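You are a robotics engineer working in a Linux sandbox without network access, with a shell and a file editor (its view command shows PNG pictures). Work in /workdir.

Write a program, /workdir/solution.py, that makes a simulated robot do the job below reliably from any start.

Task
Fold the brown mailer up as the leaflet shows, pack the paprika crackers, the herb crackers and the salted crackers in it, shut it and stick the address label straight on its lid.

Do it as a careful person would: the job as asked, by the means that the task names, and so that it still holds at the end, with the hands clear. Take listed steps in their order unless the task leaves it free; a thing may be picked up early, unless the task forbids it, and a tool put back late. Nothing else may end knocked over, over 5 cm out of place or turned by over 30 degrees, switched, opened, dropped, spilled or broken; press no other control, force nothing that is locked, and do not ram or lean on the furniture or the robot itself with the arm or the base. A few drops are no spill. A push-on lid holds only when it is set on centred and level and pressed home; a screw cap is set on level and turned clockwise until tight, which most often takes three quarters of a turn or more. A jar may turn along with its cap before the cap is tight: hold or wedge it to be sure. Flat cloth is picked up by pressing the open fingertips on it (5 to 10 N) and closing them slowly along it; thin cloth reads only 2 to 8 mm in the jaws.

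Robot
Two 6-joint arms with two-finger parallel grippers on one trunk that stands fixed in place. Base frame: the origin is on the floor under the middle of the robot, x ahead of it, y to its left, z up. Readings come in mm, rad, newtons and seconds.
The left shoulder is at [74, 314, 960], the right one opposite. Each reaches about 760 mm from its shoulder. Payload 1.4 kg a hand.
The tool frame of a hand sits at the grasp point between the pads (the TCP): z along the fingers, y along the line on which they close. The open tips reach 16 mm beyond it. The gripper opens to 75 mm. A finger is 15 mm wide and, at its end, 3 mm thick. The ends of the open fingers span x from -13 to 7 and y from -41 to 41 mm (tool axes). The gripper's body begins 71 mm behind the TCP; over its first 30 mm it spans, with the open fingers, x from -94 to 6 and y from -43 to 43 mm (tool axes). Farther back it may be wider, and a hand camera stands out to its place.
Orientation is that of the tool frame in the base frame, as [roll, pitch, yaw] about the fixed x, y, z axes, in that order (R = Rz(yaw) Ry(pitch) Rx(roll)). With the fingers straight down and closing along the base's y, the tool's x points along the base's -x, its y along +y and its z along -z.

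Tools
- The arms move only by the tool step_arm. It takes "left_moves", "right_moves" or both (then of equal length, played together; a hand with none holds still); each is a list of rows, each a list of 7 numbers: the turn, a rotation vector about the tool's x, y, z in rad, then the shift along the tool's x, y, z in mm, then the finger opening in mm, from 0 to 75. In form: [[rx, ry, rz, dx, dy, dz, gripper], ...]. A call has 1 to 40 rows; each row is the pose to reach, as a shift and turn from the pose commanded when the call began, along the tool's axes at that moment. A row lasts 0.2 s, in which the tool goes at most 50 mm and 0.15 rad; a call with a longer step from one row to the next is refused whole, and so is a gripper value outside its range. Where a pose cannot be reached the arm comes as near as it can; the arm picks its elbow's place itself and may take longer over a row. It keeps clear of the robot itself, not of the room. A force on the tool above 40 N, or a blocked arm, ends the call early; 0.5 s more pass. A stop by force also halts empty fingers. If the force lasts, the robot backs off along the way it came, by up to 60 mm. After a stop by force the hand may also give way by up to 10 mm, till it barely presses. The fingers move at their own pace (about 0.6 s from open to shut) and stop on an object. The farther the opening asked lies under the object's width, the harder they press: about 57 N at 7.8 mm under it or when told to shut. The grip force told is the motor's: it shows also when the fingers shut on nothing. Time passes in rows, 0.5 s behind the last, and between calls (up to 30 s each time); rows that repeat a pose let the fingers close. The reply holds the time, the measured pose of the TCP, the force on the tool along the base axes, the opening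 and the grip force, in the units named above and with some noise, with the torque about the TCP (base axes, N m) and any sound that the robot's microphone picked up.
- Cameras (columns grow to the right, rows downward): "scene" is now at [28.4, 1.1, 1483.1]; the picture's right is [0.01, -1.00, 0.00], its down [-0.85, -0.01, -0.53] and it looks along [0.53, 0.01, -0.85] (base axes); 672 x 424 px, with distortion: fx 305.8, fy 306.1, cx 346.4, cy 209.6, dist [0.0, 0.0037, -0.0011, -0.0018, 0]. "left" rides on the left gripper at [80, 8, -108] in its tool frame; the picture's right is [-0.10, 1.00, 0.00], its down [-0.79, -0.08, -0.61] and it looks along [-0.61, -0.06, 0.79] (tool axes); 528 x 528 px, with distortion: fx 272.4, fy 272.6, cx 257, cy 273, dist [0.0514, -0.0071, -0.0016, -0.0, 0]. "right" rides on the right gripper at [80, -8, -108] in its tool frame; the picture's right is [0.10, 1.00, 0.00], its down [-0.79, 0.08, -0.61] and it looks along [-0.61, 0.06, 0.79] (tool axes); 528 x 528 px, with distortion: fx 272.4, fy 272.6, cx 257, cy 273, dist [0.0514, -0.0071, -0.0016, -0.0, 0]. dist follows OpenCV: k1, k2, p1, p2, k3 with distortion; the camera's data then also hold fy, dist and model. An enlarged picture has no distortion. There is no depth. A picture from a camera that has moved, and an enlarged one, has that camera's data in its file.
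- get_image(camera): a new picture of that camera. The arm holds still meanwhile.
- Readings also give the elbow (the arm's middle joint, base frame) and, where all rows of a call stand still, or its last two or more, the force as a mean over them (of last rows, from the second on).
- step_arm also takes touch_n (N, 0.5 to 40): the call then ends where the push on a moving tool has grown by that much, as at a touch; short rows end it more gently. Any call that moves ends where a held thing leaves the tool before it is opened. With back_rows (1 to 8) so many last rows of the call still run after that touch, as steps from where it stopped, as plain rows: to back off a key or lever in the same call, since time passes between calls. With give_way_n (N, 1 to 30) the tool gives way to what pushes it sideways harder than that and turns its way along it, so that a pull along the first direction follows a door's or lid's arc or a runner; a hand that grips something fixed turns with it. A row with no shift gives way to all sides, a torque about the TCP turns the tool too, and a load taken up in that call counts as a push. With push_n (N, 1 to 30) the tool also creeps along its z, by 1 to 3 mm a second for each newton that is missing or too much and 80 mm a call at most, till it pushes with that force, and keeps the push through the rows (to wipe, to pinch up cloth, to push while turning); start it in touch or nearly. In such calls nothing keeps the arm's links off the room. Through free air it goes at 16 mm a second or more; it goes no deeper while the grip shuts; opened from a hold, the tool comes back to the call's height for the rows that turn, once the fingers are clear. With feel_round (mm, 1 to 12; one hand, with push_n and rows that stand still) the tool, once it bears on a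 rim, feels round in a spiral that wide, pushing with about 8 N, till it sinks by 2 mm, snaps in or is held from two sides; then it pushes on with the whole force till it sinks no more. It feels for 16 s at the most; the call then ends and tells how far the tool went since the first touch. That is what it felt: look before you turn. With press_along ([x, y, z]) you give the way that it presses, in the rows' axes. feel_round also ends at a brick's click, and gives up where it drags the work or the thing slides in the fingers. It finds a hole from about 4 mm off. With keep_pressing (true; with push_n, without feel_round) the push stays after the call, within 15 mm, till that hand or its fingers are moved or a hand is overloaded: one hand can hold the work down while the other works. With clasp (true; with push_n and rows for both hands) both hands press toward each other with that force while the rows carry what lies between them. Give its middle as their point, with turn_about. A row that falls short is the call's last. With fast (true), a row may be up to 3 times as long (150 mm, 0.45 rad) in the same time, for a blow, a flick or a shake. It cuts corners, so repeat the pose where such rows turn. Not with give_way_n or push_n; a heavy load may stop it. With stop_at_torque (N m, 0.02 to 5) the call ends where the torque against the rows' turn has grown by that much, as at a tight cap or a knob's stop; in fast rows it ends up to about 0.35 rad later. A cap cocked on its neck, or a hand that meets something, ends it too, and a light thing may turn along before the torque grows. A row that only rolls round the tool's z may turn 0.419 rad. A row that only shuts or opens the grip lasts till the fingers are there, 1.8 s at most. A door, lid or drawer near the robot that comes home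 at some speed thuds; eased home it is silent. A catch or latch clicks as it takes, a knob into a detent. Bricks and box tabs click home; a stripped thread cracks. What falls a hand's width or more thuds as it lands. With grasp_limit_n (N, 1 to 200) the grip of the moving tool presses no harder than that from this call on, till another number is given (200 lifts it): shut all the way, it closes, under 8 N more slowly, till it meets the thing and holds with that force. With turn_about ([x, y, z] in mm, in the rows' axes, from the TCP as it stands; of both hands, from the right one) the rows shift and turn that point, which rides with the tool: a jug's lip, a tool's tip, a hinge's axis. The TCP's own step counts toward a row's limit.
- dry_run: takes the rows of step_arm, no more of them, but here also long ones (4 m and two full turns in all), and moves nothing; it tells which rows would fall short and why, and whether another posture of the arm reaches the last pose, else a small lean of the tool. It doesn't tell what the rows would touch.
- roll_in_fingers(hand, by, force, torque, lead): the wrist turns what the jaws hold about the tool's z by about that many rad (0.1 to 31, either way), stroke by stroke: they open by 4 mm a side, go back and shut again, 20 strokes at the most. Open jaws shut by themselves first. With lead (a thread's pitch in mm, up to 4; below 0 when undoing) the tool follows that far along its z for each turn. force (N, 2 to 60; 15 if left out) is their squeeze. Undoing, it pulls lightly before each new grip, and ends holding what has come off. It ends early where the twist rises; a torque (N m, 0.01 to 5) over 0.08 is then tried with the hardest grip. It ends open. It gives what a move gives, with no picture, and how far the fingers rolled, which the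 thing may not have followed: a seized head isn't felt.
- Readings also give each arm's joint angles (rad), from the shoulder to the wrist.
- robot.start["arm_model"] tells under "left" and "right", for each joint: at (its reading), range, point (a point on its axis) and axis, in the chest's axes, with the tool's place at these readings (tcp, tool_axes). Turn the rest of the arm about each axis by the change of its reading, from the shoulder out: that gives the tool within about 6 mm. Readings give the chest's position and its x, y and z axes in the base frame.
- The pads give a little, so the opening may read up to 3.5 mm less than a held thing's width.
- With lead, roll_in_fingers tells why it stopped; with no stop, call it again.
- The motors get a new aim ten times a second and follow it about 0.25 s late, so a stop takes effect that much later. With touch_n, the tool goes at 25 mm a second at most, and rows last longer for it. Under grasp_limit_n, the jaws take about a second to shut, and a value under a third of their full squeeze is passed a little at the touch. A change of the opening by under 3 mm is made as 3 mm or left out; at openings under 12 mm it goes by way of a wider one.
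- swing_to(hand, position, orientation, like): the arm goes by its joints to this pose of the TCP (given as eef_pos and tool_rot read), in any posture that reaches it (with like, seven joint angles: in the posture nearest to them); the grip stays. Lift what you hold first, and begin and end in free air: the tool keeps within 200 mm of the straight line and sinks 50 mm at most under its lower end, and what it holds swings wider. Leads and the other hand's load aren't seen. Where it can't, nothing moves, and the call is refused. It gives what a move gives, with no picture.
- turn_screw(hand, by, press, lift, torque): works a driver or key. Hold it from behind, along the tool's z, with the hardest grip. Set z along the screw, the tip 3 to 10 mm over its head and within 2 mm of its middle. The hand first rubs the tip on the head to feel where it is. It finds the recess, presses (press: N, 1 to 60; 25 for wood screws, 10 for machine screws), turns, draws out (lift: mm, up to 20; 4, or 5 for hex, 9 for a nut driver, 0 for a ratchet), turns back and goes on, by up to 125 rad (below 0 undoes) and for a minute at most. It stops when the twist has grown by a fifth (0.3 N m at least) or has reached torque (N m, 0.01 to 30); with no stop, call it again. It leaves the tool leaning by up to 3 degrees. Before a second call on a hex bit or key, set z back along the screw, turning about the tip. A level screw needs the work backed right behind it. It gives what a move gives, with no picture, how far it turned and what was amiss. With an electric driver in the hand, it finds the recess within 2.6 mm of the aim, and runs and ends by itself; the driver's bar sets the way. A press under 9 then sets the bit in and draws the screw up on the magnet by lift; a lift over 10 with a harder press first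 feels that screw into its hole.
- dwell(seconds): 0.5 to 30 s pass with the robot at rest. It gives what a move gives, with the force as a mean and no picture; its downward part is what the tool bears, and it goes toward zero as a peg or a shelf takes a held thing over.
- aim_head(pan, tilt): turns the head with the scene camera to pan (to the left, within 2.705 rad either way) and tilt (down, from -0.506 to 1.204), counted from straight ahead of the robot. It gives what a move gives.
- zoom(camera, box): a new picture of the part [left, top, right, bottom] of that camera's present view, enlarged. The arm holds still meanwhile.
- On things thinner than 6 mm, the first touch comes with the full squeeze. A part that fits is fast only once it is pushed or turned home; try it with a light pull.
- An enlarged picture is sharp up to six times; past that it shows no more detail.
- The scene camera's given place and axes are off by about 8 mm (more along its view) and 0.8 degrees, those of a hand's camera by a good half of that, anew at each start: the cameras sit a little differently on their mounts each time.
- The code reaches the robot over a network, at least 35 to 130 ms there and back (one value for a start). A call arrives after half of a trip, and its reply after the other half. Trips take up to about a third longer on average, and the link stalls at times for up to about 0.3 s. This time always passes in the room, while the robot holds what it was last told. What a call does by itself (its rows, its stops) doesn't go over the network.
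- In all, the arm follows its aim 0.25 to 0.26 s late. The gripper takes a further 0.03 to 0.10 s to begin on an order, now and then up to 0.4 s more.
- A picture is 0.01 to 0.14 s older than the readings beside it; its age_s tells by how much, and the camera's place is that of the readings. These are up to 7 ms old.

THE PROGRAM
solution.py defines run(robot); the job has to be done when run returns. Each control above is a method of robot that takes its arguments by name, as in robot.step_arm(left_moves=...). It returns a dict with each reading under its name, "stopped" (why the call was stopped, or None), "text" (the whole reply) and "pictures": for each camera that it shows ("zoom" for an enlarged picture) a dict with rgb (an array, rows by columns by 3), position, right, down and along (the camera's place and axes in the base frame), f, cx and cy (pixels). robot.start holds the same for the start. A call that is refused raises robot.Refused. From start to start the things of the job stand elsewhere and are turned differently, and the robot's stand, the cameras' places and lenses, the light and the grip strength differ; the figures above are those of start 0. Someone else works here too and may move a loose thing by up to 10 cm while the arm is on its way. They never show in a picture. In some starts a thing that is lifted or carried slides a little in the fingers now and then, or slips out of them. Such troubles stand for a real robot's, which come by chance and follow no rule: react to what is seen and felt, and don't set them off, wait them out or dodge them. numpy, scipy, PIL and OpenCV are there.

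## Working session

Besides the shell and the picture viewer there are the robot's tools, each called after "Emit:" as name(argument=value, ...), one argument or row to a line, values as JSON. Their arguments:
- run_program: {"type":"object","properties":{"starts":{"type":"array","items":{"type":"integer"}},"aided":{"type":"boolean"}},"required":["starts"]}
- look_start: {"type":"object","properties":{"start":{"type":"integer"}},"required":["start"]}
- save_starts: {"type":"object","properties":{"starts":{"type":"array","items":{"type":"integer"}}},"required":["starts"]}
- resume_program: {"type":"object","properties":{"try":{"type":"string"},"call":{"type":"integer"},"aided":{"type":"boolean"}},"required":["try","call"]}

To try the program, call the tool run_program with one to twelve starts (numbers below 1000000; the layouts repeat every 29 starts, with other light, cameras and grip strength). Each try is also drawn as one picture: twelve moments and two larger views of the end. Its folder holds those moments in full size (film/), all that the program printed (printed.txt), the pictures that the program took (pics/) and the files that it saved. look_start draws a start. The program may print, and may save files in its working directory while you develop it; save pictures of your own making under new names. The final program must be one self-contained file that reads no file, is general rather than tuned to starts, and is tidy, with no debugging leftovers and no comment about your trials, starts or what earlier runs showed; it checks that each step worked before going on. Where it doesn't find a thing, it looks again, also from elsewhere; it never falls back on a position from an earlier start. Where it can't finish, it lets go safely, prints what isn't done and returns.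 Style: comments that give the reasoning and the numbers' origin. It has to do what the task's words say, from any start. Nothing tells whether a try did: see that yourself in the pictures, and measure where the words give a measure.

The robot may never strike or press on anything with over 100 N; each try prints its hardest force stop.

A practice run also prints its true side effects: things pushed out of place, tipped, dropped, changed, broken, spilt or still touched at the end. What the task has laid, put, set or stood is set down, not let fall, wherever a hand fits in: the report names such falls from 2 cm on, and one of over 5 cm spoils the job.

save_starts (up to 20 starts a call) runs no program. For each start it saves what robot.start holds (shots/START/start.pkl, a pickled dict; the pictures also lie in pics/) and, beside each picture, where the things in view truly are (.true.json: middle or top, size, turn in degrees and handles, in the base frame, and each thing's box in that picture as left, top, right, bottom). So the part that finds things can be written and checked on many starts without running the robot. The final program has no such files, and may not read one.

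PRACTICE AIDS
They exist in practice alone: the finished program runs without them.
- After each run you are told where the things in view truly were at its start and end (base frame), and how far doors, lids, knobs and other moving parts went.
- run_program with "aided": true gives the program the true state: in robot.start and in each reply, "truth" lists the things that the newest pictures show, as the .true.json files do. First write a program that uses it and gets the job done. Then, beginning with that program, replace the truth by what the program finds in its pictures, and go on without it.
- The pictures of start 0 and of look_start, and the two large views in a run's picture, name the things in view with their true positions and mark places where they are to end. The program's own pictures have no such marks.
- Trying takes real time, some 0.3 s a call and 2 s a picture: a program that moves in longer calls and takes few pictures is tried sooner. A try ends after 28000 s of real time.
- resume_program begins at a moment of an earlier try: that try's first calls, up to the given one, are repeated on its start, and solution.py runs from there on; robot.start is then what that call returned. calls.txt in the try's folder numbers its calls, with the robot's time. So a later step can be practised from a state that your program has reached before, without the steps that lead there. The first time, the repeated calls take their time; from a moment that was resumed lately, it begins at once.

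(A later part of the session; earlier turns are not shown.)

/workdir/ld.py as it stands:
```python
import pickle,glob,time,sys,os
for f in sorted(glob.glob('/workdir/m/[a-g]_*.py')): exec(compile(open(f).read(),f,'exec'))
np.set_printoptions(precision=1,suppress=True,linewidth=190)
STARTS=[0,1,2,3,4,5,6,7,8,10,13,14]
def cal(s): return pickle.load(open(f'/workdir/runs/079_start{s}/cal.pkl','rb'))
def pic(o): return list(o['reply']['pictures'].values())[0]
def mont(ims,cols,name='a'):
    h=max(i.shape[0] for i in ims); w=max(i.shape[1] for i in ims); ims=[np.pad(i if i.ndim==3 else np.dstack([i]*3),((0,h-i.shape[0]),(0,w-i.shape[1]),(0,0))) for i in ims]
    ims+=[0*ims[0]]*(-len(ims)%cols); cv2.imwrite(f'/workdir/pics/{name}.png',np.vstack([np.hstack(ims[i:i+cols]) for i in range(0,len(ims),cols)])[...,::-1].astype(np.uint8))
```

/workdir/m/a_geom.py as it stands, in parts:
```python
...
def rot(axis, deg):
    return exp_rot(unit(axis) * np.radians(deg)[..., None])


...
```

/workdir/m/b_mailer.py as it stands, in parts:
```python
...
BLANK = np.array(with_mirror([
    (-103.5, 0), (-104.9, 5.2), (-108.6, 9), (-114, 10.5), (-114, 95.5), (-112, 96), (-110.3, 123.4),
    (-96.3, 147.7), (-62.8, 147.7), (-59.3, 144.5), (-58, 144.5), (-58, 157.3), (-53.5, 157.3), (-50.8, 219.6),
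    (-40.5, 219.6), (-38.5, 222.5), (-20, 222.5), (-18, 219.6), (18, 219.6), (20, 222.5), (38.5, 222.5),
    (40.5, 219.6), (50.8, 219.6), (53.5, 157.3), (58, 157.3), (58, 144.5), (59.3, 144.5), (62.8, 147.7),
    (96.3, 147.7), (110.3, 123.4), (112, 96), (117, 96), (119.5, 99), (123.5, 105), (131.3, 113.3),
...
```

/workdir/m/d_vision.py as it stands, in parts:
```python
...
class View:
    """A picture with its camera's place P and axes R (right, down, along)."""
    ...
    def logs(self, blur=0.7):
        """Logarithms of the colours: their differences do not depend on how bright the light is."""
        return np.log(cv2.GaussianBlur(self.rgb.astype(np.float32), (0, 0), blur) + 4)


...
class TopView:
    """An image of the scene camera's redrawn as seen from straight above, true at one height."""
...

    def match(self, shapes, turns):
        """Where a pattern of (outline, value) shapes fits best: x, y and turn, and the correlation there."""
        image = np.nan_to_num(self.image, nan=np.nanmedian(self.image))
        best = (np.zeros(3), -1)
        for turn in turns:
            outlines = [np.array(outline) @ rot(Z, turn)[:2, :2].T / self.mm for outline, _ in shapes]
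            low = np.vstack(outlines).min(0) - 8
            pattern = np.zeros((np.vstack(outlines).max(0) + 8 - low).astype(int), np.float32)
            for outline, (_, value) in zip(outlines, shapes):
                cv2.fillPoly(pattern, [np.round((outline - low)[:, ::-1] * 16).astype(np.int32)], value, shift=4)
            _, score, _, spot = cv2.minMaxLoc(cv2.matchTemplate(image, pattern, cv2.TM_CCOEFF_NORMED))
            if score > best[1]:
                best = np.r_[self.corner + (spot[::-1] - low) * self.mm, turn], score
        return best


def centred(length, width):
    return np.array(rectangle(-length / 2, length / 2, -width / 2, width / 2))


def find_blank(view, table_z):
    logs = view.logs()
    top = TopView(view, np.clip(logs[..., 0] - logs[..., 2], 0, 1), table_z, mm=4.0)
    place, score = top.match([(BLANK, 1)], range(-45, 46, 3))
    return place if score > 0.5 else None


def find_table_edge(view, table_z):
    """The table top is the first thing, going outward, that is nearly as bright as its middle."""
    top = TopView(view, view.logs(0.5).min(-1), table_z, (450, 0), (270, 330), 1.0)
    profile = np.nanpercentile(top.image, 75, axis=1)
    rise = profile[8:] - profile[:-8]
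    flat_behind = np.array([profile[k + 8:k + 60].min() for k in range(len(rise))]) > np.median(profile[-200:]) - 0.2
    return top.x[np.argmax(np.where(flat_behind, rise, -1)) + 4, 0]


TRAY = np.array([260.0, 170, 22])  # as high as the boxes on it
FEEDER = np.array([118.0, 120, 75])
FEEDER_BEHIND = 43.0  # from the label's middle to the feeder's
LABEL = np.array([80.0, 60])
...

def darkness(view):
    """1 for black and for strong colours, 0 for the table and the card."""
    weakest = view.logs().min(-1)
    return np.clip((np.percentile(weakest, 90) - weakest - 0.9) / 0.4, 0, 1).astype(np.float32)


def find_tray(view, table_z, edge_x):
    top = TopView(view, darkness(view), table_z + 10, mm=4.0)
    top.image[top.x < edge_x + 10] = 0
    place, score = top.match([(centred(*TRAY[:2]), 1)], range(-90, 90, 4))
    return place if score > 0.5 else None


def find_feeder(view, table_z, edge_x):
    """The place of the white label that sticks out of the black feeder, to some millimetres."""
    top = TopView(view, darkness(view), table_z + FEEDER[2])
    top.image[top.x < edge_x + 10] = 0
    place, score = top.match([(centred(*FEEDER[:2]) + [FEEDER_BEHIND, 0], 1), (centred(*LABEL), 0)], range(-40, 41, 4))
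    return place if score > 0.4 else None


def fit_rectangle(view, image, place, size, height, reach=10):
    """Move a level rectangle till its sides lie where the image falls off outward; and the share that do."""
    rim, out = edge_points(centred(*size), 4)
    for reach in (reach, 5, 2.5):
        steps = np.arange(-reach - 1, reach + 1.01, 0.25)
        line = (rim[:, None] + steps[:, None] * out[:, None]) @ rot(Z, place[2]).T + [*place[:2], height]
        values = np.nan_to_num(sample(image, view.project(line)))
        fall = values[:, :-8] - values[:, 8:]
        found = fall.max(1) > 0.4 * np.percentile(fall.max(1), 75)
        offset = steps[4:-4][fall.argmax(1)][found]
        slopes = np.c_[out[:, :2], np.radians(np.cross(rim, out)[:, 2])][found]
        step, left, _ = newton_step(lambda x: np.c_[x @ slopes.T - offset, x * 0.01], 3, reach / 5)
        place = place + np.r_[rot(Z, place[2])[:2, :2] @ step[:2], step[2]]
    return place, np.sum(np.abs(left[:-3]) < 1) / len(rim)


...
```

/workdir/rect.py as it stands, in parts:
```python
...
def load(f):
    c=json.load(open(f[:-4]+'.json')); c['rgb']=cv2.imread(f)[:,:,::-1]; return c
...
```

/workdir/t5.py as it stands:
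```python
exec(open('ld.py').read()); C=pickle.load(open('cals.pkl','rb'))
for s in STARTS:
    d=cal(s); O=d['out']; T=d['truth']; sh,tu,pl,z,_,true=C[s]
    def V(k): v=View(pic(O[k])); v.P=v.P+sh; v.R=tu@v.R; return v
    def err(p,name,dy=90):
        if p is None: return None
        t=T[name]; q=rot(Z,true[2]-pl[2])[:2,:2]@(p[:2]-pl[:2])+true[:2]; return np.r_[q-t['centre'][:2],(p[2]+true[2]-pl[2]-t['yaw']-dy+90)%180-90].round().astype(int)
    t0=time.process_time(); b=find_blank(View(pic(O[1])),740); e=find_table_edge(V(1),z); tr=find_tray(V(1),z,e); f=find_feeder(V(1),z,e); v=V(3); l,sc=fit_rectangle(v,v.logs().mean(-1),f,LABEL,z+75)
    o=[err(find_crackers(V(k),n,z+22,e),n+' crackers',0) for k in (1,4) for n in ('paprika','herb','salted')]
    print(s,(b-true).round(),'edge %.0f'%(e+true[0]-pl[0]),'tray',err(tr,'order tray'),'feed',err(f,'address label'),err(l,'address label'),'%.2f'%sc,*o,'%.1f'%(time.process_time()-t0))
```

```bash
cd /workdir && cat m/c_motion.py m/x_collect.py
```

```text
# ------------------------------------------------------------------ moving

# A waypoint: fingertip point, tool axes, opening, and the force (N) and moment (N m) that
# the hand is to put on the card, all in the mailer's frame. None keeps what was before.
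At = namedtuple('At', 'P R opening load')
# One row of a move: the joints to command, the true joints they lead to, the opening,
# on which side of its friction each joint sits (-1 to 1), and the load.
Row = namedtuple('Row', 'command q opening drag load')

# Friction stops each joint this far short of its command, and the motors act as springs
# (N m per rad); both come from comparing commands with readings.
FRICTION = np.radians([0.12, 0.71, 0.45, 0.33, 0.41, 0.28])
BACKLASH = np.radians([0.11, 0.03, 0, 0, 0, 0.03])  # by this the true joint trails its reading as well
STIFFNESS = np.array([80.0, 80, 80, 10, 10, 10])
NO_LOAD = np.zeros(6)


def at(P=None, R=None, opening=None, force=(0, 0, 0), moment=(0, 0, 0)):
    return At(None if P is None else np.asarray(P, float), R, opening, np.r_[force, moment].astype(float))


def loaded(way, force=(0, 0, 0), moment=(0, 0, 0)):
    return at(*way[:3], force, moment)


def turned(way, R, about):
    return way._replace(P=about + R @ (way.P - about), R=R @ way.R)


def shifted(way, by):
    return way._replace(P=way.P + by)


def drawn_back(way, by, opening=None):
    return at(way.P - by * way.R[:, 2], way.R, way.opening if opening is None else opening)


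def pressing(P, newtons):
    """Bear down on P in small steps; a sudden load would trip the force stop."""
    return [at(P, force=-f * Z) for f in np.linspace(0, newtons, int(newtons / 2.5) + 2)]


def read_joints(side, P, R):
    return inverse(side, np.asarray(P) + TIP * R[:, 2], R)[0]


def park_joints(side):
    """High, and out of the scene camera's view of the table."""
    return np.radians([8 * side, -5, 0, 58, 12 * side, 0])


def tcp_poses(side, q):
    P, R, _, _ = forward(side, q)
    return P - TIP * R[..., 2], R


def joint_steps(side, q0, q1):
    """Joint angles from q0 to q1 in as few rows as step_arm's limits (50 mm, 0.15 rad) allow."""
    count = 1
    while True:
        q = np.linspace(q0, q1, count + 1)
        P, R = tcp_poses(side, q)
        over = max(norm(np.diff(P, axis=0)).max() / 48, norm(log_rot(transposed(R[:-1]) @ R[1:])).max() / 0.145,
                   np.abs(q[1] - q[0]).max() / 0.25)
        if over <= 1:
            return q[1:]
        count = max(count + 1, int(count * over))


class Arm:
    def __init__(self, side):
        self.side = side
        self.offset, self.sag, self.shift, self.tilt = np.zeros(6), np.zeros(6), np.zeros(3), np.eye(3)  # calibrated
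        self.row = None  # the last row played
        self.lost = False  # a stop has reset the robot's command, so it is known only roughly
        self.holds = None  # the name of the panel that this hand holds or presses

    def error(self, q):
        """True joint angles less those read."""
        return self.offset + self.sag * weight_torque(self.side, q)

    def to_room(self, points):
        """The arm's foot sits a little off its stated place."""
        return (points - shoulder(self.side)) @ self.tilt.T + shoulder(self.side) + self.shift

    def pose(self, q):
        P, R, _, _ = forward(self.side, q)
        return self.to_room(P), self.tilt @ R

    def balls(self, q, opening):
        return self.to_room(arm_balls(self.side, q, opening))

    def solve(self, P, R):
        foot = shoulder(self.side)
        return inverse(self.side, (P - self.shift - foot) @ self.tilt + foot, self.tilt.T @ R)

    def rest_at(self, command, opening):
        self.row = Row(command, command + self.error(command), opening, np.zeros(6), NO_LOAD)

    def rows_to(self, last, q, opening, drag, load=NO_LOAD, wrench=NO_LOAD):
        """Rows that end truly at q; the command leads by friction and by the wrench's deflection."""
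        P, _, points, axes = forward(self.side, q)
        torque = np.cross(axes, P - points) @ wrench[:3] / 1000 + axes @ wrench[3:]
        lead = (FRICTION + BACKLASH) * drag + torque / STIFFNESS - self.error(q)
        command = np.clip(q + lead, LOWEST + 0.005, HIGHEST - 0.005)
        return [Row(c, q, opening, drag, load) for c in joint_steps(self.side, last.command, command)]

    def joints_for(self, P, R):
        """Inverse kinematics that, at a joint's limit, keeps the point and gives up a little of the turn."""
        q, room = self.solve(P, R)
        if room < 0.07:
            def miss(joints):
                there, axes = self.pose(joints)
                return np.r_[there - P, 30 * log_rot(axes @ R.T)]
            low, high = LOWEST + [0, 0, 0.5, 0, 0, 0] + 0.06, HIGHEST - 0.06
            fit = least_squares(miss, np.clip(q, low + 1e-3, high - 1e-3), bounds=(low, high), max_nfev=15)
            if norm(fit.fun[:3]) > 4 or norm(fit.fun[3:]) > 30 * np.radians(14):
                raise Trouble('a pose is out of reach')
            q = fit.x
        return q


class Hands:
    """Both arms, moved in the frame of the mailer, and the room that they have to keep clear of."""

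    def __init__(self, robot):
        self.robot, self.reply = robot, robot.start
        self.arms = {hand: Arm(side) for hand, side in SIDE.items()}
        for hand, arm in self.arms.items():
            arm.rest_at(self.reading(hand), self.width(hand))
        self.table_z, self.edge_x = TABLE_Z, 0.0
        self.things = {}  # obstacles, as blocks
        self.angles = dict.fromkeys(list(PANELS)[1:], 0.0)
        self.place = np.zeros(3)  # x, y and turn of the mailer
        self.heard = ''

    @property
    def origin(self):
        return np.array([*self.place[:2], self.table_z])

    @property
    def axes(self):
        return rot(Z, self.place[2])

    def reading(self, hand):
        R = Rotation.from_euler('xyz', self.reply[hand + '_tool_rot']).as_matrix()
        return read_joints(SIDE[hand], self.reply[hand + '_eef_pos'], R)

    def width(self, hand):
        return self.reply[hand + '_grip_width']

    def aim(self, hand):
        """The waypoint that the hand was last sent to, without its load."""
        arm = self.arms[hand]
        return self.waypoint(hand, arm.row.q, arm.row.opening)

    def waypoint(self, hand, q, opening):
        P, R = self.arms[hand].pose(q)
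        return at(self.axes.T @ (P - self.origin), self.axes.T @ R, opening)

    def joints_for(self, hand, way):
        return self.arms[hand].joints_for(self.origin + self.axes @ way.P, self.axes @ way.R)

    def rows_along(self, hand, ways, step, turn):
        arm = self.arms[hand]
        rows, last = [arm.row], self.aim(hand)._replace(load=arm.row.load)
        for way in ways:
            way = At(*(old if new is None else new for old, new in zip(last, way)))
            twist = log_rot(last.R.T @ way.R)
            count = int(np.ceil(max(1, norm(way.P - last.P) / step, norm(twist) / turn,
                                    norm(way.load[:3] - last.load[:3]) / 5)))
            for k in np.arange(1, count + 1) / count:
                q = self.joints_for(hand, at(last.P + k * (way.P - last.P), last.R @ exp_rot(k * twist)))
                drag = np.clip(rows[-1].drag + (q - rows[-1].q) / np.radians(0.08), -1, 1)
                load = last.load + k * (way.load - last.load)
                rows += arm.rows_to(rows[-1], q, way.opening, drag, load, (load.reshape(2, 3) @ self.axes.T).ravel())
            last = way
        return rows[1:]

    def go(self, ways, step=35, turn=0.11, **options):
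        """Straight lines through each hand's waypoints, at most `step` mm and `turn` rad a row."""
        self.play({hand: self.rows_along(hand, way, step, turn) for hand, way in ways.items()}, **options)

    def play(self, rows, **options):
        count = max(len(r) for r in rows.values())
        rows = {hand: r + r[-1:] * (count - len(r)) for hand, r in rows.items()}
        for start in range(0, count, 40):
            part = {hand: r[start:start + 40] for hand, r in rows.items()}
            for _ in range(4):
                part = self.send(part, options)
                if not part:
                    break
            else:
                raise Trouble('the move keeps being stopped')

    def send(self, rows, options):
        """One call of step_arm; returns the rows still to play if a harmless stop cut it short."""
        moves = {}
        for hand, part in rows.items():
            P, R = tcp_poses(SIDE[hand], np.array([row.command for row in [self.arms[hand].row] + part]))
            moves[hand + '_moves'] = np.c_[log_rot(R[0].T @ R[1:]), (P[1:] - P[0]) @ R[0],
                                           np.clip([row.opening for row in part], 0, 75)].tolist()
        began = self.reply['time']
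        try:
            self.reply = self.robot.step_arm(**moves, **options)
        except self.robot.Refused as refusal:
            raise Trouble(f'a move was refused: {refusal}')
        self.heard += ' '.join(line for line in self.reply['text'].split('\n') if line.startswith('heard'))
        stop = self.reply['stopped']
        if not stop:
            for hand, part in rows.items():
                self.arms[hand].row = part[-1]
                if any(key.startswith(hand + ' hand out of reach') for key in self.reply):
                    self.arms[hand].rest_at(self.reading(hand), part[-1].opening)
                    self.arms[hand].lost = True
            return None
        # Any stop resets both hands' commands to where they are. Find the row it came in.
        miss = sum(norm(np.array([row.q for row in part]) - self.true_joints(hand)) for hand, part in rows.items())
        done = int(np.argmin(miss[:max(1, int((self.reply['time'] - began) / 0.2))]))
        for hand, arm in self.arms.items():
            was = rows[hand][done] if hand in rows else arm.row
            arm.rest_at(self.reading(hand), was.opening)
            arm.lost = True
            rows[hand] = rows[hand][done:] if hand in rows else [was] * (len(miss) - done)
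        if 'left the tool' not in stop:  # card sliding between open fingers is taken for a lost load
            raise Trouble(f'the arm was stopped: {stop}')
        for hand, arm in self.arms.items():
            lead_in = joint_steps(arm.side, arm.row.command, rows[hand][0].command)
            rows[hand] = [rows[hand][0]._replace(command=c) for c in lead_in] + rows[hand][1:]
        count = min(40, max(len(r) for r in rows.values()))
        return {hand: (r + r[-1:] * count)[:count] for hand, r in rows.items()}

    def true_joints(self, hand):
        q = self.reading(hand)
        return q + self.arms[hand].error(q)

    def swing(self, hand, command):
        """An absolute move; after it the robot's command is known exactly again."""
        arm = self.arms[hand]
        P, R = tcp_poses(arm.side, command)
        self.reply = self.robot.swing_to(hand=hand, position=P.tolist(), like=robot_joints(arm.side, command),
                                         orientation=Rotation.from_matrix(R).as_euler('xyz').tolist())
        arm.rest_at(command, arm.row.opening)
        arm.lost = False

    def room_gap(self, balls, table=True):
        """Least distance from arm balls to trunk, things and table (which the fingertips may touch)."""
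        gaps = [block_gap(balls, block) for block in [TRUNK, *self.things.values()]]
        if table:
            top = Block(np.array([self.edge_x + 400, 0, self.table_z - 40]), np.eye(3), np.array([400, 900, 43]))
            gaps.append(np.where(NEAR_TIP, 99, block_gap(balls, top)))
        return (np.min(gaps, 0) - RADII).min(-1)

    def clearance(self, hand, q, opening, card):
        """Least distance from an arm in postures q to the room, the other arm and points of the card."""
        arm, second = self.arms[hand], self.arms[other(hand)]
        balls, card = arm.balls(q, opening), card @ self.axes.T + self.origin
        forearm = (norm(balls[..., -9:, None, :] - card[::5]).min(-1) - RADII[-9:]).min(-1)
        return np.min([self.room_gap(balls), arms_gap(balls, second.balls(second.row.q, second.row.opening)),
                       hand_gap(*arm.pose(q), opening, card), forearm], 0)

    def find_way(self, hand, goal, opening):
        """Postures that lead to the goal: straight if that is clear, else over a few nearby ones."""
        side, start, card = SIDE[hand], self.arms[hand].row.q, card_points(self.angles)
        along = np.linspace(0, 1, 14)[:, None]
        direct = self.clearance(hand, start + along * (goal - start), opening, card)
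        if direct[1:-1].min() >= min(25, direct[0], direct[-1]) and direct[3:-3].min() > 15:
            return [goal]
        nodes = [start, goal, park_joints(side)]
        for q in (start, goal):
            P, R, _, _ = forward(side, q)
            near = [50 * Z, -60 * R[:, 2], 120 * Z - 30 * R[:, 2], 60 * Z + 70 * side * Y, 90 * Z - 70 * X,
                    200 * Z - 60 * X]
            joints, room = inverse(side, P + np.array(near), R)
            nodes += list(joints[room > 0.07])
        nodes = np.array(nodes)
        cost = np.zeros((len(nodes), len(nodes)))
        for i, j in zip(*np.triu_indices(len(nodes), 1)):
            q = nodes[i] + along * (nodes[j] - nodes[i])
            gap = self.clearance(hand, q, opening, card[::2])
            length = norm(np.diff(forward(side, q)[0], axis=0)).sum() + 60 * np.abs(nodes[j] - nodes[i]).max()
            cost[i, j] = 20 + length * (1 + np.mean(np.maximum(0, 25 - gap) ** 2) / 15 + 50 * (gap[1:-1].min() < 3))
        onward = dijkstra(cost, directed=False, indices=1, return_predecessors=True)[1]
        way = [onward[0]]
        while way[-1] != 1:
            way.append(onward[way[-1]])
        return nodes[way]

    def transit_rows(self, hand, way):
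        arm = self.arms[hand]
        goal = park_joints(arm.side) if way is None else self.joints_for(hand, way)
        opening = arm.row.opening if way is None or way.opening is None else way.opening
        rows = [arm.row]
        postures = self.find_way(hand, goal, max(opening, arm.row.opening))
        for k, q in enumerate(postures):
            rows += arm.rows_to(rows[-1], q, opening if k >= len(postures) - 2 else arm.row.opening,
                                np.sign(q - rows[-1].q))
        return rows[1:]

    def move(self, hand, way=None):
        """Bring a hand through free air to a waypoint, or with none to its parking place."""
        arm = self.arms[hand]
        self.play({hand: self.transit_rows(hand, way)})
        if arm.lost:
            try:
                self.swing(hand, arm.row.command)
            except self.robot.Refused:
                pass  # the next transit tries again

    def park(self):
        for hand, arm in self.arms.items():
            if arm.lost or np.abs(arm.row.q - park_joints(arm.side)).max() > 0.1:
                self.move(hand)


def arms_gap(one, two):
    """Distance between two arms, less 10 mm for the corners that their balls leave out."""
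    gaps = norm(one[..., FEW, None, :] - two[..., None, FEW, :]) - RADII[FEW, None] - RADII[FEW]
    return gaps.min((-1, -2)) - 10


import pickle
def run(robot):
    b=Hands(robot); out=[]; truth={}
    def keep(tag,r,**k):
        for t in r.get('truth',[]): truth[t['name']]=t
        out.append(dict(tag=tag,reply=r,last={k:v for k,v in b.reply.items() if k not in('pictures','truth')},rows={h:tuple(a.row) for h,a in b.arms.items()},**k)); return r
    keep('start',robot.start)
    robot.aim_head(pan=0,tilt=1.03)
    for h in sorted(SIDE,key=lambda h:-SIDE[h]*b.reply[h+'_eef_pos'][1]): b.swing(h,park_joints(SIDE[h]))
    v=View(keep('scene',robot.get_image(camera='scene'))['pictures']['scene'])
    def zoom(tag,pts):
        u=v.project(np.array(pts,float)); lo,hi=u.min(0),u.max(0); c=(lo+hi)/2; w=max(hi[0]-lo[0],(hi[1]-lo[1])*672/424,112)/2; half=np.array([w,w*424/672])
        c=np.clip(c,half,v.size-half); keep(tag,robot.zoom(camera='scene',box=np.r_[c-half,c+half].tolist()))
    m=truth['brown mailer']; b.place=np.array([*m['centre'][:2],m['yaw']+90.]); b.edge_x=230
    rng=np.random.default_rng(int(m['centre'][0])); b.place+=rng.normal(size=3)*[8,8,.5]
    blank=RIM*1.12@b.axes.T+b.origin; zoom('blank',blank)
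    cube=np.array([(x,y,0) for x in(-1,1) for y in (-1,1)])
    zoom('label',truth['address label']['centre']+cube*90)
    zoom('crackers',np.vstack([t['centre']+cube*90 for k,t in truth.items() if 'crackers' in k]))
    f=truth['label feeder']; b.things['feeder']=Block(np.array(f['centre']),rot(Z,f['yaw']),np.array([70,80,45.]))
    b.things['leaflet']=Block(b.origin+[420,0,150],np.eye(3),np.array([100,600,200.]))
    for h in SIDE:
        mount=camera_mount(robot.start,h)
        for q in viewpoints(b,h,View(robot.start['pictures'][h]),mount,11):
            P,R,_,_=forward(SIDE[h],q); rows=b.transit_rows(h,at(b.axes.T@(P-b.origin),b.axes.T@R,75)); b.play({h:rows+rows[-1:]})
            keep(h,robot.get_image(camera=h))
        b.move(h)
    zoom('blank2',blank)
    pickle.dump(dict(out=out,truth=truth),open('cal.pkl','wb')); print(b.reply['time'])
```

```bash
cd /workdir && cat m/e_calib.py t2.py
```

```text
# ------------------------------------------------------------------ calibration

RIM, RIM_NORMAL = edge_points(BLANK, 6)


def leaning(toward, tilt, spin):
    """Fingers down, spun about the vertical, the hand then leant over toward an azimuth."""
    return rot(Z, toward) @ rot(Y, tilt) @ rot(Z, spin - toward) @ DOWN


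LEANS = leaning(*np.array([(toward, tilt, spin) for tilt in (0, 20, 35, 45, 55)
                           for toward in (range(-180, 180, 20) if tilt else [0])
                           for spin in range(-180, 180, 20)], float).T)


def viewpoints(hands, hand, view, mount, count):
    """Postures, as unlike each other as can be, from which the hand's camera sees much of the blank."""
    side = SIDE[hand]
    spots = np.array([(x, y, z) for x in (-40, 40, 120) for y in (-90, 0, 90) for z in (75, 125)], float)
    P = np.repeat(spots @ hands.axes.T + hands.origin, len(LEANS[::7]), 0)
    R = np.tile(LEANS[::7], (len(spots), 1, 1))
    q, room = inverse(side, P, R)
    q, P, R = q[room > 0.25], P[room > 0.25], R[room > 0.25]
    eye = P + R @ mount[0]
    pixels = view.project(RIM[::3] @ hands.axes.T + hands.origin, eye[:, None], R @ mount[1])
    seen = (view.sees(pixels) & (pixels[..., 1] < 0.7 * view.size[1])).mean(1)  # the fingers fill the lower part
    q = q[(seen > 0.45) & (eye[:, 2] > hands.table_z + 140)]
    q = q[hands.clearance(hand, q, 75, card_points({})[::6]) > 40]  # 40 mm: the arm is not calibrated yet
    if len(q) < count:
        raise Trouble('the blank cannot be viewed from enough sides')
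    weight = np.array([2, 2, 2, 1.5, 1.5, 1])  # the big joints have less range to show themselves in
    chosen = [np.argmax(norm((q - q.mean(0)) * weight))]
    while len(chosen) < count:
        chosen.append(np.argmax(norm((q[:, None] - q[chosen]) * weight).min(1)))
    tour = [hands.arms[hand].row.q]
    while chosen:
        tour.append(q[chosen.pop(np.argmin(np.abs(q[chosen] - tour[-1]).max(1)))])
    return tour[1:]


def camera_mount(reply, hand):
    """Place and axes of a hand's camera from the fingertips, as the robot states them."""
    view = View(reply['pictures'][hand])
    R = Rotation.from_euler('xyz', reply[hand + '_tool_rot']).as_matrix()
    return R.T @ (view.P - reply[hand + '_eef_pos']) - TIP * Z, R.T @ view.R


# A camera pose found from the blank, in the blank's frame, with its covariance.
Fix = namedtuple('Fix', 'P R covariance')


def fit_to_blank(view, P, R, reaches):
    """Move a camera (P, R in the blank's frame) till the outline lies on the card's edge; None if it won't."""
    logs = view.logs()
    brown, light = logs[..., 0] - logs[..., 2], logs.mean(-1)
    top, start = RIM + CARD * Z, (P, R)
    for reach in reaches:
        pixels = view.project(top, P, R)
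        along = unit(view.project(top + np.cross(Z, RIM_NORMAL), P, R) - pixels + 1e-9)
        out = along[:, ::-1] * [-1, 1]
        steps = np.arange(-reach - 3, reach + 3.01, 0.5)
        line = pixels[:, None] + steps[:, None] * out[:, None]
        B, L = sample(brown, line), sample(light, line)
        # The edge is where brown ends and something no darker begins; that leaves out the fingers.
        plausible = (L[:, :-8] > np.log(50)) & (L[:, 8:] > L[:, :-8] - 0.1)
        score = np.where(plausible, B[:, :-8] - B[:, 8:], 0) * np.exp(-0.5 * (steps[4:-4] / reach / 1.2) ** 2)
        found = (score.max(1) > 0.17) & ((top - P) @ R[:, 2] > 20)
        # Where the card's cut side faces the camera, the sharp edge is its foot on the table.
        facing = ((P - top) * RIM_NORMAL).sum(1) > 0
        slope = np.nan_to_num(np.where(facing[:, None], np.gradient(np.exp(L), axis=1), -np.gradient(B, axis=1)))
        weights = np.maximum(slope, 0) ** 2 * (np.abs(steps - steps[4:-4][score.argmax(1), None]) <= 2.6)
        found &= weights.sum(1) > 1e-6
        if found.sum() < 40:
            return None
        edge = (pixels + out * ((weights * steps).sum(1) / (weights.sum(1) + 1e-9))[:, None])[found]
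        points, out = np.where(facing[:, None], RIM, top)[found], out[found]

        def misses(x):
            eye, axes = P + x[:, :3], exp_rot(x[:, 3:] / 200) @ R  # turns count as mm at 200 mm
            return np.c_[((view.project(points, eye[:, None], axes) - edge) * out).sum(-1), (eye - start[0]) / 30,
                         log_rot(axes @ start[1].T) / 0.14]
        step, left, normal = newton_step(misses, 6, max(0.6, reach / 4))
        P, R = P + step[:3], exp_rot(step[3:] / 200) @ R
    if np.mean(np.abs(left[:-6]) < 1.2) < 0.85:
        return None
    return Fix(P, R, np.linalg.inv(normal) * 0.8 ** 2)  # an edge point is good to 0.8 px


FINGER_ENDS = np.array([[5.5, -39.7, 0.7], [5.5, 39.7, 0.7]])  # the corners of the open fingers that top their outline


def finger_ends(views, mount):
    """Pixels of both fingertips: of all in the hand's pictures, only the fingers stay dark."""
    brightest = cv2.GaussianBlur(np.max([v.rgb.mean(-1) for v in views], 0), (0, 0), 0.6)
    ends = []
    for u, v in np.round(views[0].project(FINGER_ENDS, *mount)).astype(int):
        patch = cv2.resize(brightest[v - 35:v + 45, u - 35:u + 35], None, fx=4, fy=4)
        dark = patch < (np.percentile(patch, 3) + np.median(patch[:40])) / 2
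        row = np.argmax(dark.sum(1) >= 6)
        ends.append((np.array([np.nonzero(dark[row:row + 6])[1].mean(), row]) - 1.5) / 4 + [u - 35, v - 35])
    return np.array(ends)


class Calibration:
    """The errors of both arms and of all three cameras' mounts, and the blank's true place."""

    # How far each may be off (rad, mm). An arm: six joint offsets, the sag of four joints per N m, shift
    # and tilt of its foot, shift and turn of its camera. The room: shift and turn of the scene camera,
    # the blank's place, the table's height.
    ARM = np.r_[np.radians([1, 1, 1, 2, 2, 2, 0.02, 0.04, 0.15, 0.2]), 8, 3, 3, np.radians([0.3, 0.8]),
                4, 4, 4, np.radians([0.3] * 3)]
    ROOM = np.r_[8, 8, 10, np.radians([0.55] * 3), 40, 40, 5, 2]
    SPREAD = np.r_[ARM, ARM, ROOM]
    USUAL_SAG = np.radians([0, 0.02, 0.02, 0.3, 0.1, 0])
    JITTER = np.radians([0.05, 0.05, 0.07, 0.12, 0.12, 0.1])  # play in the joints that no model explains

    def __init__(self, place, mounts, scene, shots, drags):
        self.guess, self.mounts, self.views = place, mounts, dict(shots, scene=[scene])
        self.ends = {hand: finger_ends(shots[hand], mounts[hand]) for hand in SIDE}
        self.read, self.torque, self.jitter = {}, {}, {'scene': np.zeros((1, 6, 6))}
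        for hand, (offset, turn) in mounts.items():
            eye, R = np.array([v.P for v in shots[hand]]), np.array([v.R for v in shots[hand]]) @ turn.T
            q = inverse(SIDE[hand], eye - R @ offset, R)[0]
            self.read[hand], self.torque[hand] = q - BACKLASH * drags[hand], weight_torque(SIDE[hand], q)
            _, _, points, axes = forward(SIDE[hand], q)
            moves = np.concatenate([np.cross(axes, eye[:, None] - points) @ rot(Z, place[2]),
                                    200 * axes @ rot(Z, place[2])], -1) * self.JITTER[:, None]
            self.jitter[hand] = transposed(moves) @ moves
        self.x = np.zeros(len(self.SPREAD))

    def arm(self, hand, x):
        """Joint offsets, sag, shift and tilt of the foot, and the camera's true place and axes on the hand."""
        p = (x * self.SPREAD)[..., len(self.ARM) * (hand == 'right'):]
        sag = self.USUAL_SAG + p[..., 6:10] @ np.eye(4, 6, 1)
        offset, turn = self.mounts[hand]
        return (p[..., :6], sag, p[..., 10:13], exp_rot(p[..., 13:15] @ np.eye(2, 3)),
                offset + p[..., 15:18], exp_rot(p[..., 18:21]) @ turn)

    def room(self, x):
        """Shift and turn of the scene camera, the blank's place, and the table's height."""
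        p = (x * self.SPREAD)[..., 2 * len(self.ARM):]
        return p[..., :3], exp_rot(p[..., 3:6]), self.guess + p[..., 6:9], TABLE_Z + p[..., 9]

    def cameras(self, x):
        """Where each picture was taken from, in the blank's frame, for a batch of parameters."""
        shift, turn, place, height = self.room(x)
        origin, axes = np.c_[place[:, :2], height][:, None], rot(Z, place[:, 2])
        scene = self.views['scene'][0]
        poses = {'scene': ((scene.P + shift)[:, None], (turn @ scene.R)[:, None])}
        for hand, side in SIDE.items():
            offset, sag, shift, tilt, eye, turn = (part[:, None] for part in self.arm(hand, x))
            P, R, _, _ = forward(side, self.read[hand] + offset + sag * self.torque[hand])
            poses[hand] = apply(tilt, P + apply(R, eye) - shoulder(side)) + shoulder(side) + shift, tilt @ R @ turn
        return {name: ((P - origin) @ axes, transposed(axes)[:, None] @ R) for name, (P, R) in poses.items()}

    def misses(self, x, fixes):
        """All that does not fit, each in units of its own spread."""
        poses, parts = self.cameras(x), [x]
        for (name, k), fix in fixes.items():
            P, R = poses[name]
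            root = np.linalg.cholesky(fix.covariance + self.jitter[name][k] + 0.3 ** 2 * np.eye(6))
            parts.append(np.c_[P[:, k] - fix.P, 200 * log_rot(R[:, k] @ fix.R.T)] @ np.linalg.inv(root).T)
        for hand in SIDE:
            eye, turn = self.arm(hand, x)[4:]
            seen = self.views[hand][0].project(FINGER_ENDS, eye[:, None], turn)
            parts.append((seen - self.ends[hand]).reshape(-1, 4))
        return np.hstack(parts)

    def solve(self):
        """Fit each picture, then everything to all pictures; twice, as the first guess is up to 50 px off."""
        for reaches in ((40, 30, 20, 12, 6, 3, 3), (10, 5, 3, 3)):
            fixes = {(name, k): fit_to_blank(view, P[0, k], R[0, k], reaches)
                     for name, (P, R) in self.cameras(self.x[None]).items() for k, view in enumerate(self.views[name])}
            fixes = {key: fix for key, fix in fixes.items() if fix}
            for scale in (30, 8, 4):
                step, left, _ = newton_step(lambda dx: self.misses(self.x + dx, fixes), len(self.x), scale)
                self.x = self.x + step
        counts = [sum(name == camera for name, _ in fixes) for camera in ('scene', *SIDE)]
        return counts[0] == 1 and min(counts[1:]) >= 6 and np.mean(np.abs(left) > 4) < 0.04


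exec(open('ld.py').read())
out={}
for s in (STARTS if len(sys.argv)<2 else map(int,sys.argv[1:])):
    d=cal(s); O=d['out']; m=d['truth']['brown mailer']; true=np.array([*m['centre'][:2],m['yaw']+90.]); t0=time.process_time()
    hs=[np.array(d['truth'][f'brown mailer {h} inner wall']['centre']) for h in SIDE]; dd=hs[0]-hs[1]; true[2]=np.degrees(np.arctan2(-dd[0],dd[1]))
    c=Calibration(true+np.random.default_rng(s).normal(size=3)*[10,10,1],{h:camera_mount(O[0]['reply'],h) for h in SIDE},View(pic(O[2])),{h:[View(pic(o)) for o in O if o['tag']==h] for h in SIDE},{h:np.array([o['rows'][h][3] for o in O if o['tag']==h]) for h in SIDE})
    ms=c.misses; keep={}
    def spy(x,f): keep['f']=f; return ms(x,f)
    c.misses=spy; ok=c.solve(); sh,tu,pl,z=c.room(c.x); r=ms(c.x[None],keep['f'])[0]; out[s]=(sh,tu,pl,z,{h:c.arm(h,c.x) for h in SIDE},true)
    print(s,ok,len(keep['f']),'rms %.2f max %.1f'%(r[52:].std(),abs(r).max()),'err',pl-true,'z %.1f'%z,'cam',sh,np.degrees(log_rot(tu)),'t %.1f'%(time.process_time()-t0),'ends',r[-8:].std().round(1))
pickle.dump(out,open('cals.pkl','wb'))
```

```bash
cd /workdir && cat > t6.py <<'E'
exec(open('ld.py').read()); C=pickle.load(open('cals.pkl','rb'))
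ims=[]
for s in (0,5,7,14):
    d=cal(s); O=d['out']; v=View(pic(O[1])); logs=v.logs()
    ims.append(v.rgb)
    a=TopView(v,np.clip(logs[...,0]-logs[...,2],0,1),740,mm=4.).image; b=TopView(v,darkness(v),750,mm=4.).image
    ims.append(np.nan_to_num(np.vstack([a[::-1,::-1],b[::-1,::-1]]),nan=.3)*255)
mont(ims,4)
E
python3 t6.py; python3 t5.py
```

```text
0 [  8.  14. -10.] edge 333 tray [256 138 -88] feed [175  44 -40] [176  68  -9] 0.08 [ 3  1 -1] None [ 3  3 -2] [ 1  1 -1] [-1  0  0] [1 1 0] 2.1
1 [ 10. -18.   3.] edge 286 tray [ 226 -656   88] feed [151 213 -36] [151 213 -36] 0.00 [4 4 0] [-2 -4  0] [3 3 0] [1 2 0] [0 0 0] [0 1 0] 1.8
2 [ 2.  5. -2.] edge 337 tray [  97 -273  -81] feed [ 75 208 -34] [ 75 208 -34] 0.00 [5 4 0] None [4 3 1] [2 1 0] [0 1 1] [1 1 0] 1.9
3 [-11.   1.  -1.] edge 286 tray [ 162 -282  -90] feed [183 889 -39] [183 889 -39] 0.00 [4 3 0] [-1  0  0] [ 4  2 -1] [2 2 0] [1 1 0] [1 1 0] 1.7
4 [38. -7.  2.] edge 284 tray [258 -25 -83] feed [152 213 -43] [152 213 -43] 0.00 [5 6 0] None [6 6 0] [1 3 0] [1 2 0] [1 3 0] 1.6
5 [  0. -14.   0.] edge 508 tray [311 135  25] feed [180  40 -40] [180  40 -40] 0.00 None None None None None None 1.4
6 [ 21. -19.  -3.] edge 335 tray [ 215 -694  -90] feed [213 750 -34] [213 750 -34] 0.00 [ 5  4 -1] None [3 3 0] [1 2 0] [0 1 0] [1 1 0] 1.6
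7 [ 53.  11. -10.] edge 284 tray [ 128 -723   10] feed [ 237 1008  -35] [ 237 1008  -35] 0.00 [8 3 0] None [5 1 0] [2 0 0] [1 0 1] [ 0 -1  0] 1.6
8 [ 2. -4. -0.] edge 235 tray [166 214  17] feed [201  45 -40] [201  45 -40] 0.00 [ 3  1 -1] None [ 2  1 -1] [ 2  1 -1] [ 1  0 -1] [ 1  1 -1] 1.8
10 [1. 7. 2.] edge 235 tray [286 108  90] feed [183  39 -48] [183  39 -48] 0.00 [4 4 0] None [1 2 1] [1 2 0] [0 1 0] [0 1 0] 1.9
13 [19. -0.  6.] edge 335 tray [255  82 -87] feed [145 912 -42] [145 912 -42] 0.00 [4 5 0] None [4 4 0] [1 2 0] [0 2 0] [0 2 1] 2.2
14 [ 7. 14. -2.] edge 336 tray [ 153 -719  -72] feed [175  96 -39] [165 115 -11] 0.06 [6 3 1] [ 1 -2 -1] [9 6 0] [2 2 0] [1 2 0] [2 2 0] 1.4
```

View /workdir/pics/a.png

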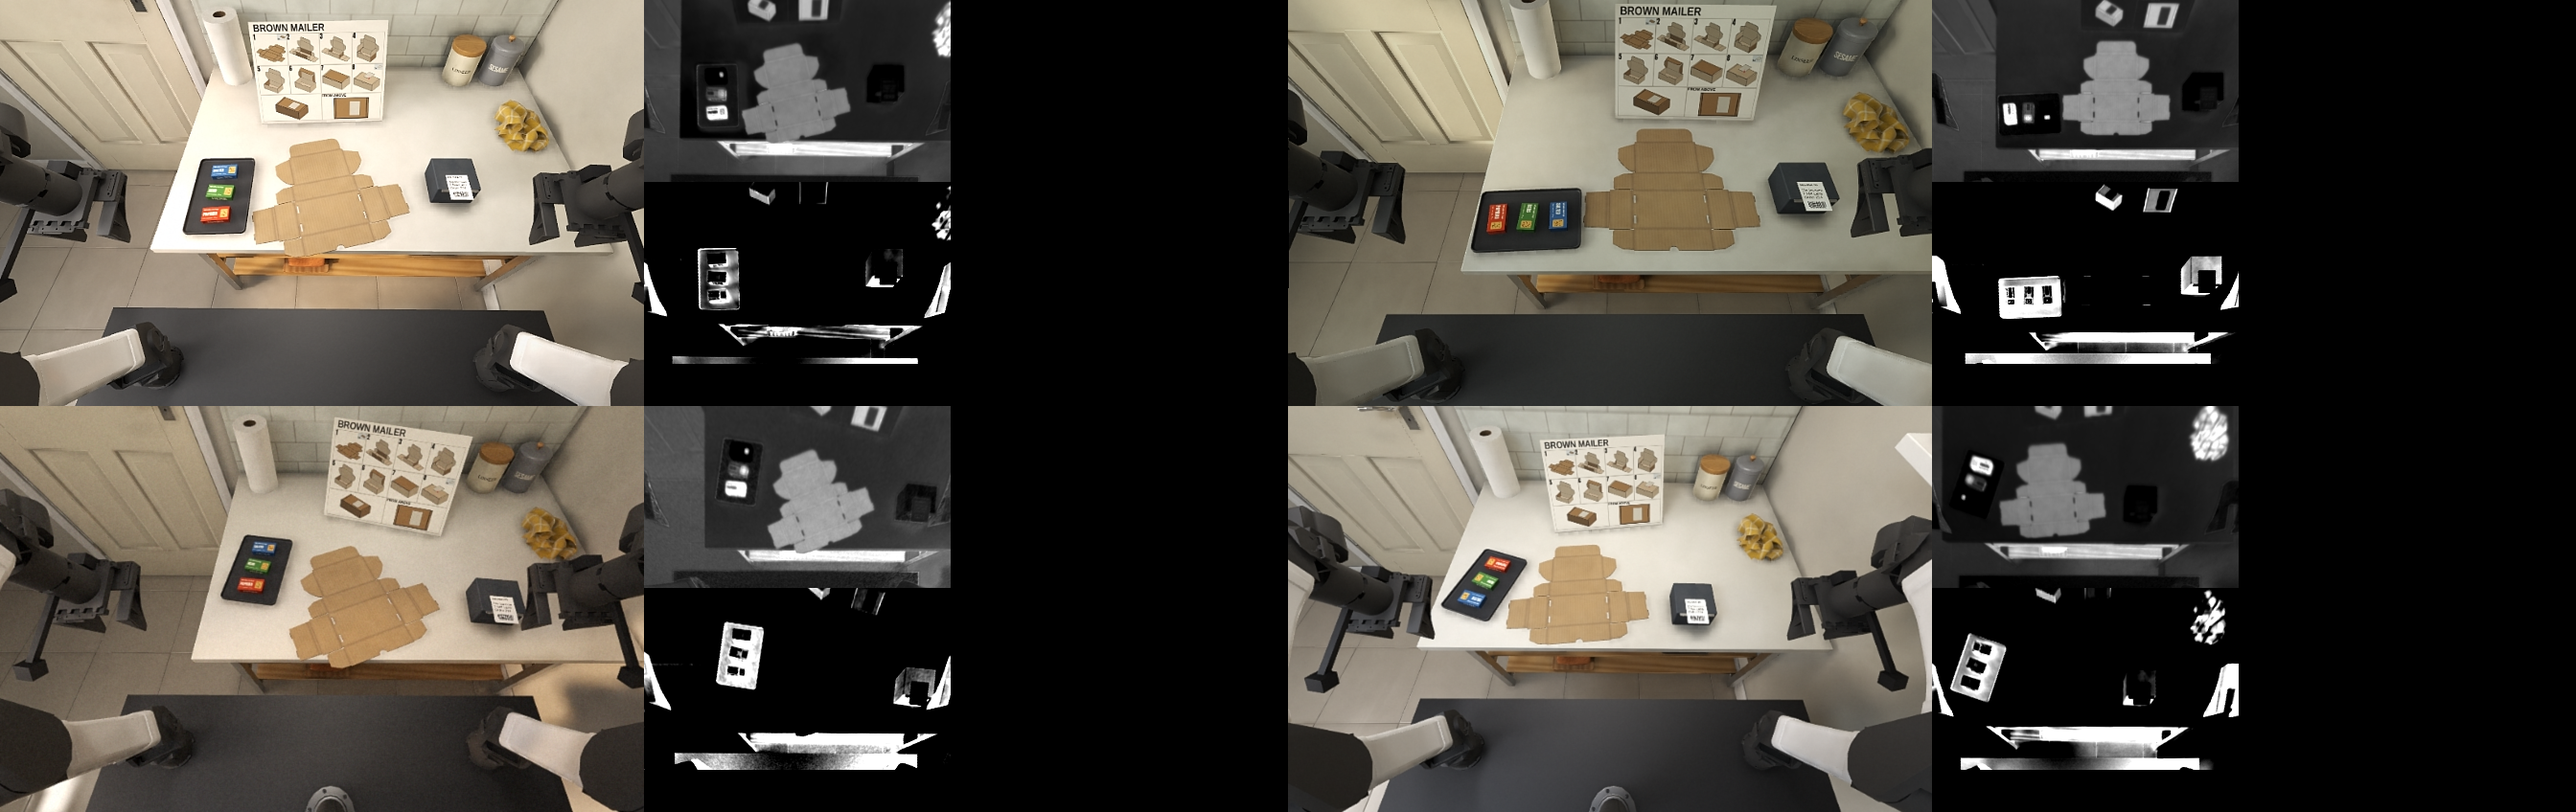

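```bash
cd /workdir && python3 - <<'E'
import re
s=open('m/d_vision.py').read()
a=s.index("    def match(self, shapes, turns):"); b=s.index("def centred(")
s=s[:a]+'''    def match(self, outline, turns, hole=None, band=12):
        """Where the image is highest just inside an outline and lowest just outside it: x, y, turn; the contrast."""
        image, best = np.nan_to_num(self.image), (None, -np.inf)
        width = int(band / self.mm)
        for turn in turns:
            shapes = [shape @ rot(Z, turn)[:2, :2].T / self.mm for shape in (outline, hole) if shape is not None]
            low = shapes[0].min(0) - width - 1
            mask = np.zeros((shapes[0].max(0) + width + 2 - low).astype(int), np.uint8)
            for shape, value in zip(shapes, (1, 0)):
                cv2.fillPoly(mask, [np.round((shape - low)[:, ::-1] * 16).astype(np.int32)], value, shift=4)
            brush = np.ones((2 * width + 1,) * 2, np.uint8)
            inside, outside = mask - cv2.erode(mask, brush), cv2.dilate(mask, brush) - mask
            pattern = (inside / inside.sum() - outside / outside.sum()).astype(np.float32)
            _, score, _, spot = cv2.minMaxLoc(cv2.matchTemplate(image, pattern, cv2.TM_CCORR))
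            if score > best[1]:
                best = np.r_[self.corner + (spot[::-1] - low) * self.mm, turn], score
        return best


'''+s[b:]
a=s.index("def find_blank("); b=s.index("TRAY = ")
s=s[:a]+'''def find_blank(view, table_z):
    """The card's red is about twice its blue, the table's about the same as its blue."""
    logs = view.logs()
    top = TopView(view, np.clip(logs[..., 0] - logs[..., 2], 0, 0.7), table_z, mm=4.0)
    place, contrast = top.match(BLANK, range(-45, 46, 2))
    return place if contrast > 0.2 else None


def find_table_edge(view, table_z):
    """The last line right across the picture, going outward, at which it gets brighter."""
    top = TopView(view, view.logs(0.5).min(-1), table_z, (380, 0), (220, 450), 1.0)
    rise = np.nanmedian(top.image[6:] - top.image[:-6], axis=1)
    last = np.nonzero(rise > 0.06)[0].max(initial=15)
    return top.x[last - 15 + np.argmax(rise[last - 15:last + 1]) + 3, 0]


'''+s[b:]
a=s.index("def darkness("); b=s.index("def fit_rectangle(")
s=s[:a]+'''def darkness(view):
    """1 for black and for strong colours, 0 for the table."""
    weakest = view.logs().min(-1)
    return np.clip((np.percentile(weakest, 90) - weakest - 0.3) / 0.5, 0, 1).astype(np.float32)


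def find_tray(view, table_z, edge_x):
    top = TopView(view, darkness(view), table_z + 10, mm=4.0)
    top.image[top.x < edge_x] = 0
    place, contrast = top.match(centred(*TRAY[:2]), range(-90, 90, 3))
    return place if contrast > 0.5 else None


def find_feeder(view, table_z, edge_x):
    """The place of the white label that sticks out of the black feeder, to some millimetres."""
    top = TopView(view, darkness(view), table_z + FEEDER[2])
    top.image[top.x < edge_x] = 0
    place, contrast = top.match(centred(*FEEDER[:2]) + [FEEDER_BEHIND, 0], range(-40, 41, 3), centred(*LABEL))
    return place if contrast > 0.35 else None


'''+s[b:]
open('m/d_vision.py','w').write(s)
E
python3 t5.py
```

```text
0 [-16.   3.  -0.] edge 326 tray [1 1 1] feed [ 0  2 -1] [ 1 -1  0] 0.95 [ 3  1 -1] None [ 3  3 -2] [ 1  1 -1] [-1  0  0] [1 1 0] 1.6
1 [ -5. -12.  -0.] edge 276 tray [-2  1  1] feed [-2  1  3] [ 1 -1  0] 0.98 [4 4 0] [-2 -4  0] [3 3 0] [1 2 0] [0 0 0] [0 1 0] 1.8
2 [-1.  2.  1.] edge 326 tray [ 2  1 -1] feed [ 0  3 -1] [ 1 -1  0] 0.95 [5 4 0] None [4 3 1] [2 1 0] [0 1 1] [1 1 0] 1.5
3 [-11.   1.  -1.] edge 277 tray [-1  0  0] feed [0 2 0] [ 1 -1  0] 0.95 [4 3 0] [-1  0  0] [ 4  2 -1] [2 2 0] [1 1 0] [1 1 0] 1.5
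4 [30. -3. -0.] edge 275 tray [-1  2  1] feed [-3  0  5] [1 0 0] 0.94 [5 6 0] None [6 6 0] [1 3 0] [1 2 0] [1 3 0] 1.6
5 [-2. -9. -1.] edge 512 tray None feed [255 175  -1] [255 175  -1] 0.00 None None None None None None 1.7
6 [ 13. -20.  -0.] edge 326 tray [1 0 0] feed [ 0  1 -1] [ 2 -1  0] 0.98 [ 5  4 -1] None [3 3 0] [1 2 0] [0 1 0] [1 1 0] 1.5
7 [22.  0. -1.] edge 277 tray [ 1  1 -1] feed [0 1 1] [ 0 -1 -1] 0.89 [8 3 0] None [5 1 0] [2 0 0] [1 0 1] [ 0 -1  0] 1.5
8 [ 2. -4. -0.] edge 236 tray [1 1 0] feed [-1  5 -1] [ 1 -1  0] 0.92 [ 3  1 -1] None [ 2  1 -1] [ 2  1 -1] [ 1  0 -1] [ 1  1 -1] 1.4
10 [4. 7. 1.] edge 235 tray [-1 -1  0] feed [1 1 3] [ 2 -1  0] 1.00 [4 4 0] None [1 2 1] [1 2 0] [0 1 0] [0 1 0] 1.4
13 [ 6. 11. -1.] edge 326 tray [1 3 0] feed [-2  1  3] [ 1 -1  0] 0.88 [4 5 0] None [4 4 0] [1 2 0] [0 2 0] [0 2 1] 1.5
14 [-2. 15. -0.] edge 327 tray [3 0 0] feed [ 0  7 -3] [ 1 -1  0] 0.97 [6 3 1] [ 1 -2 -1] [9 6 0] [2 2 0] [1 2 0] [2 2 0] 1.5
```

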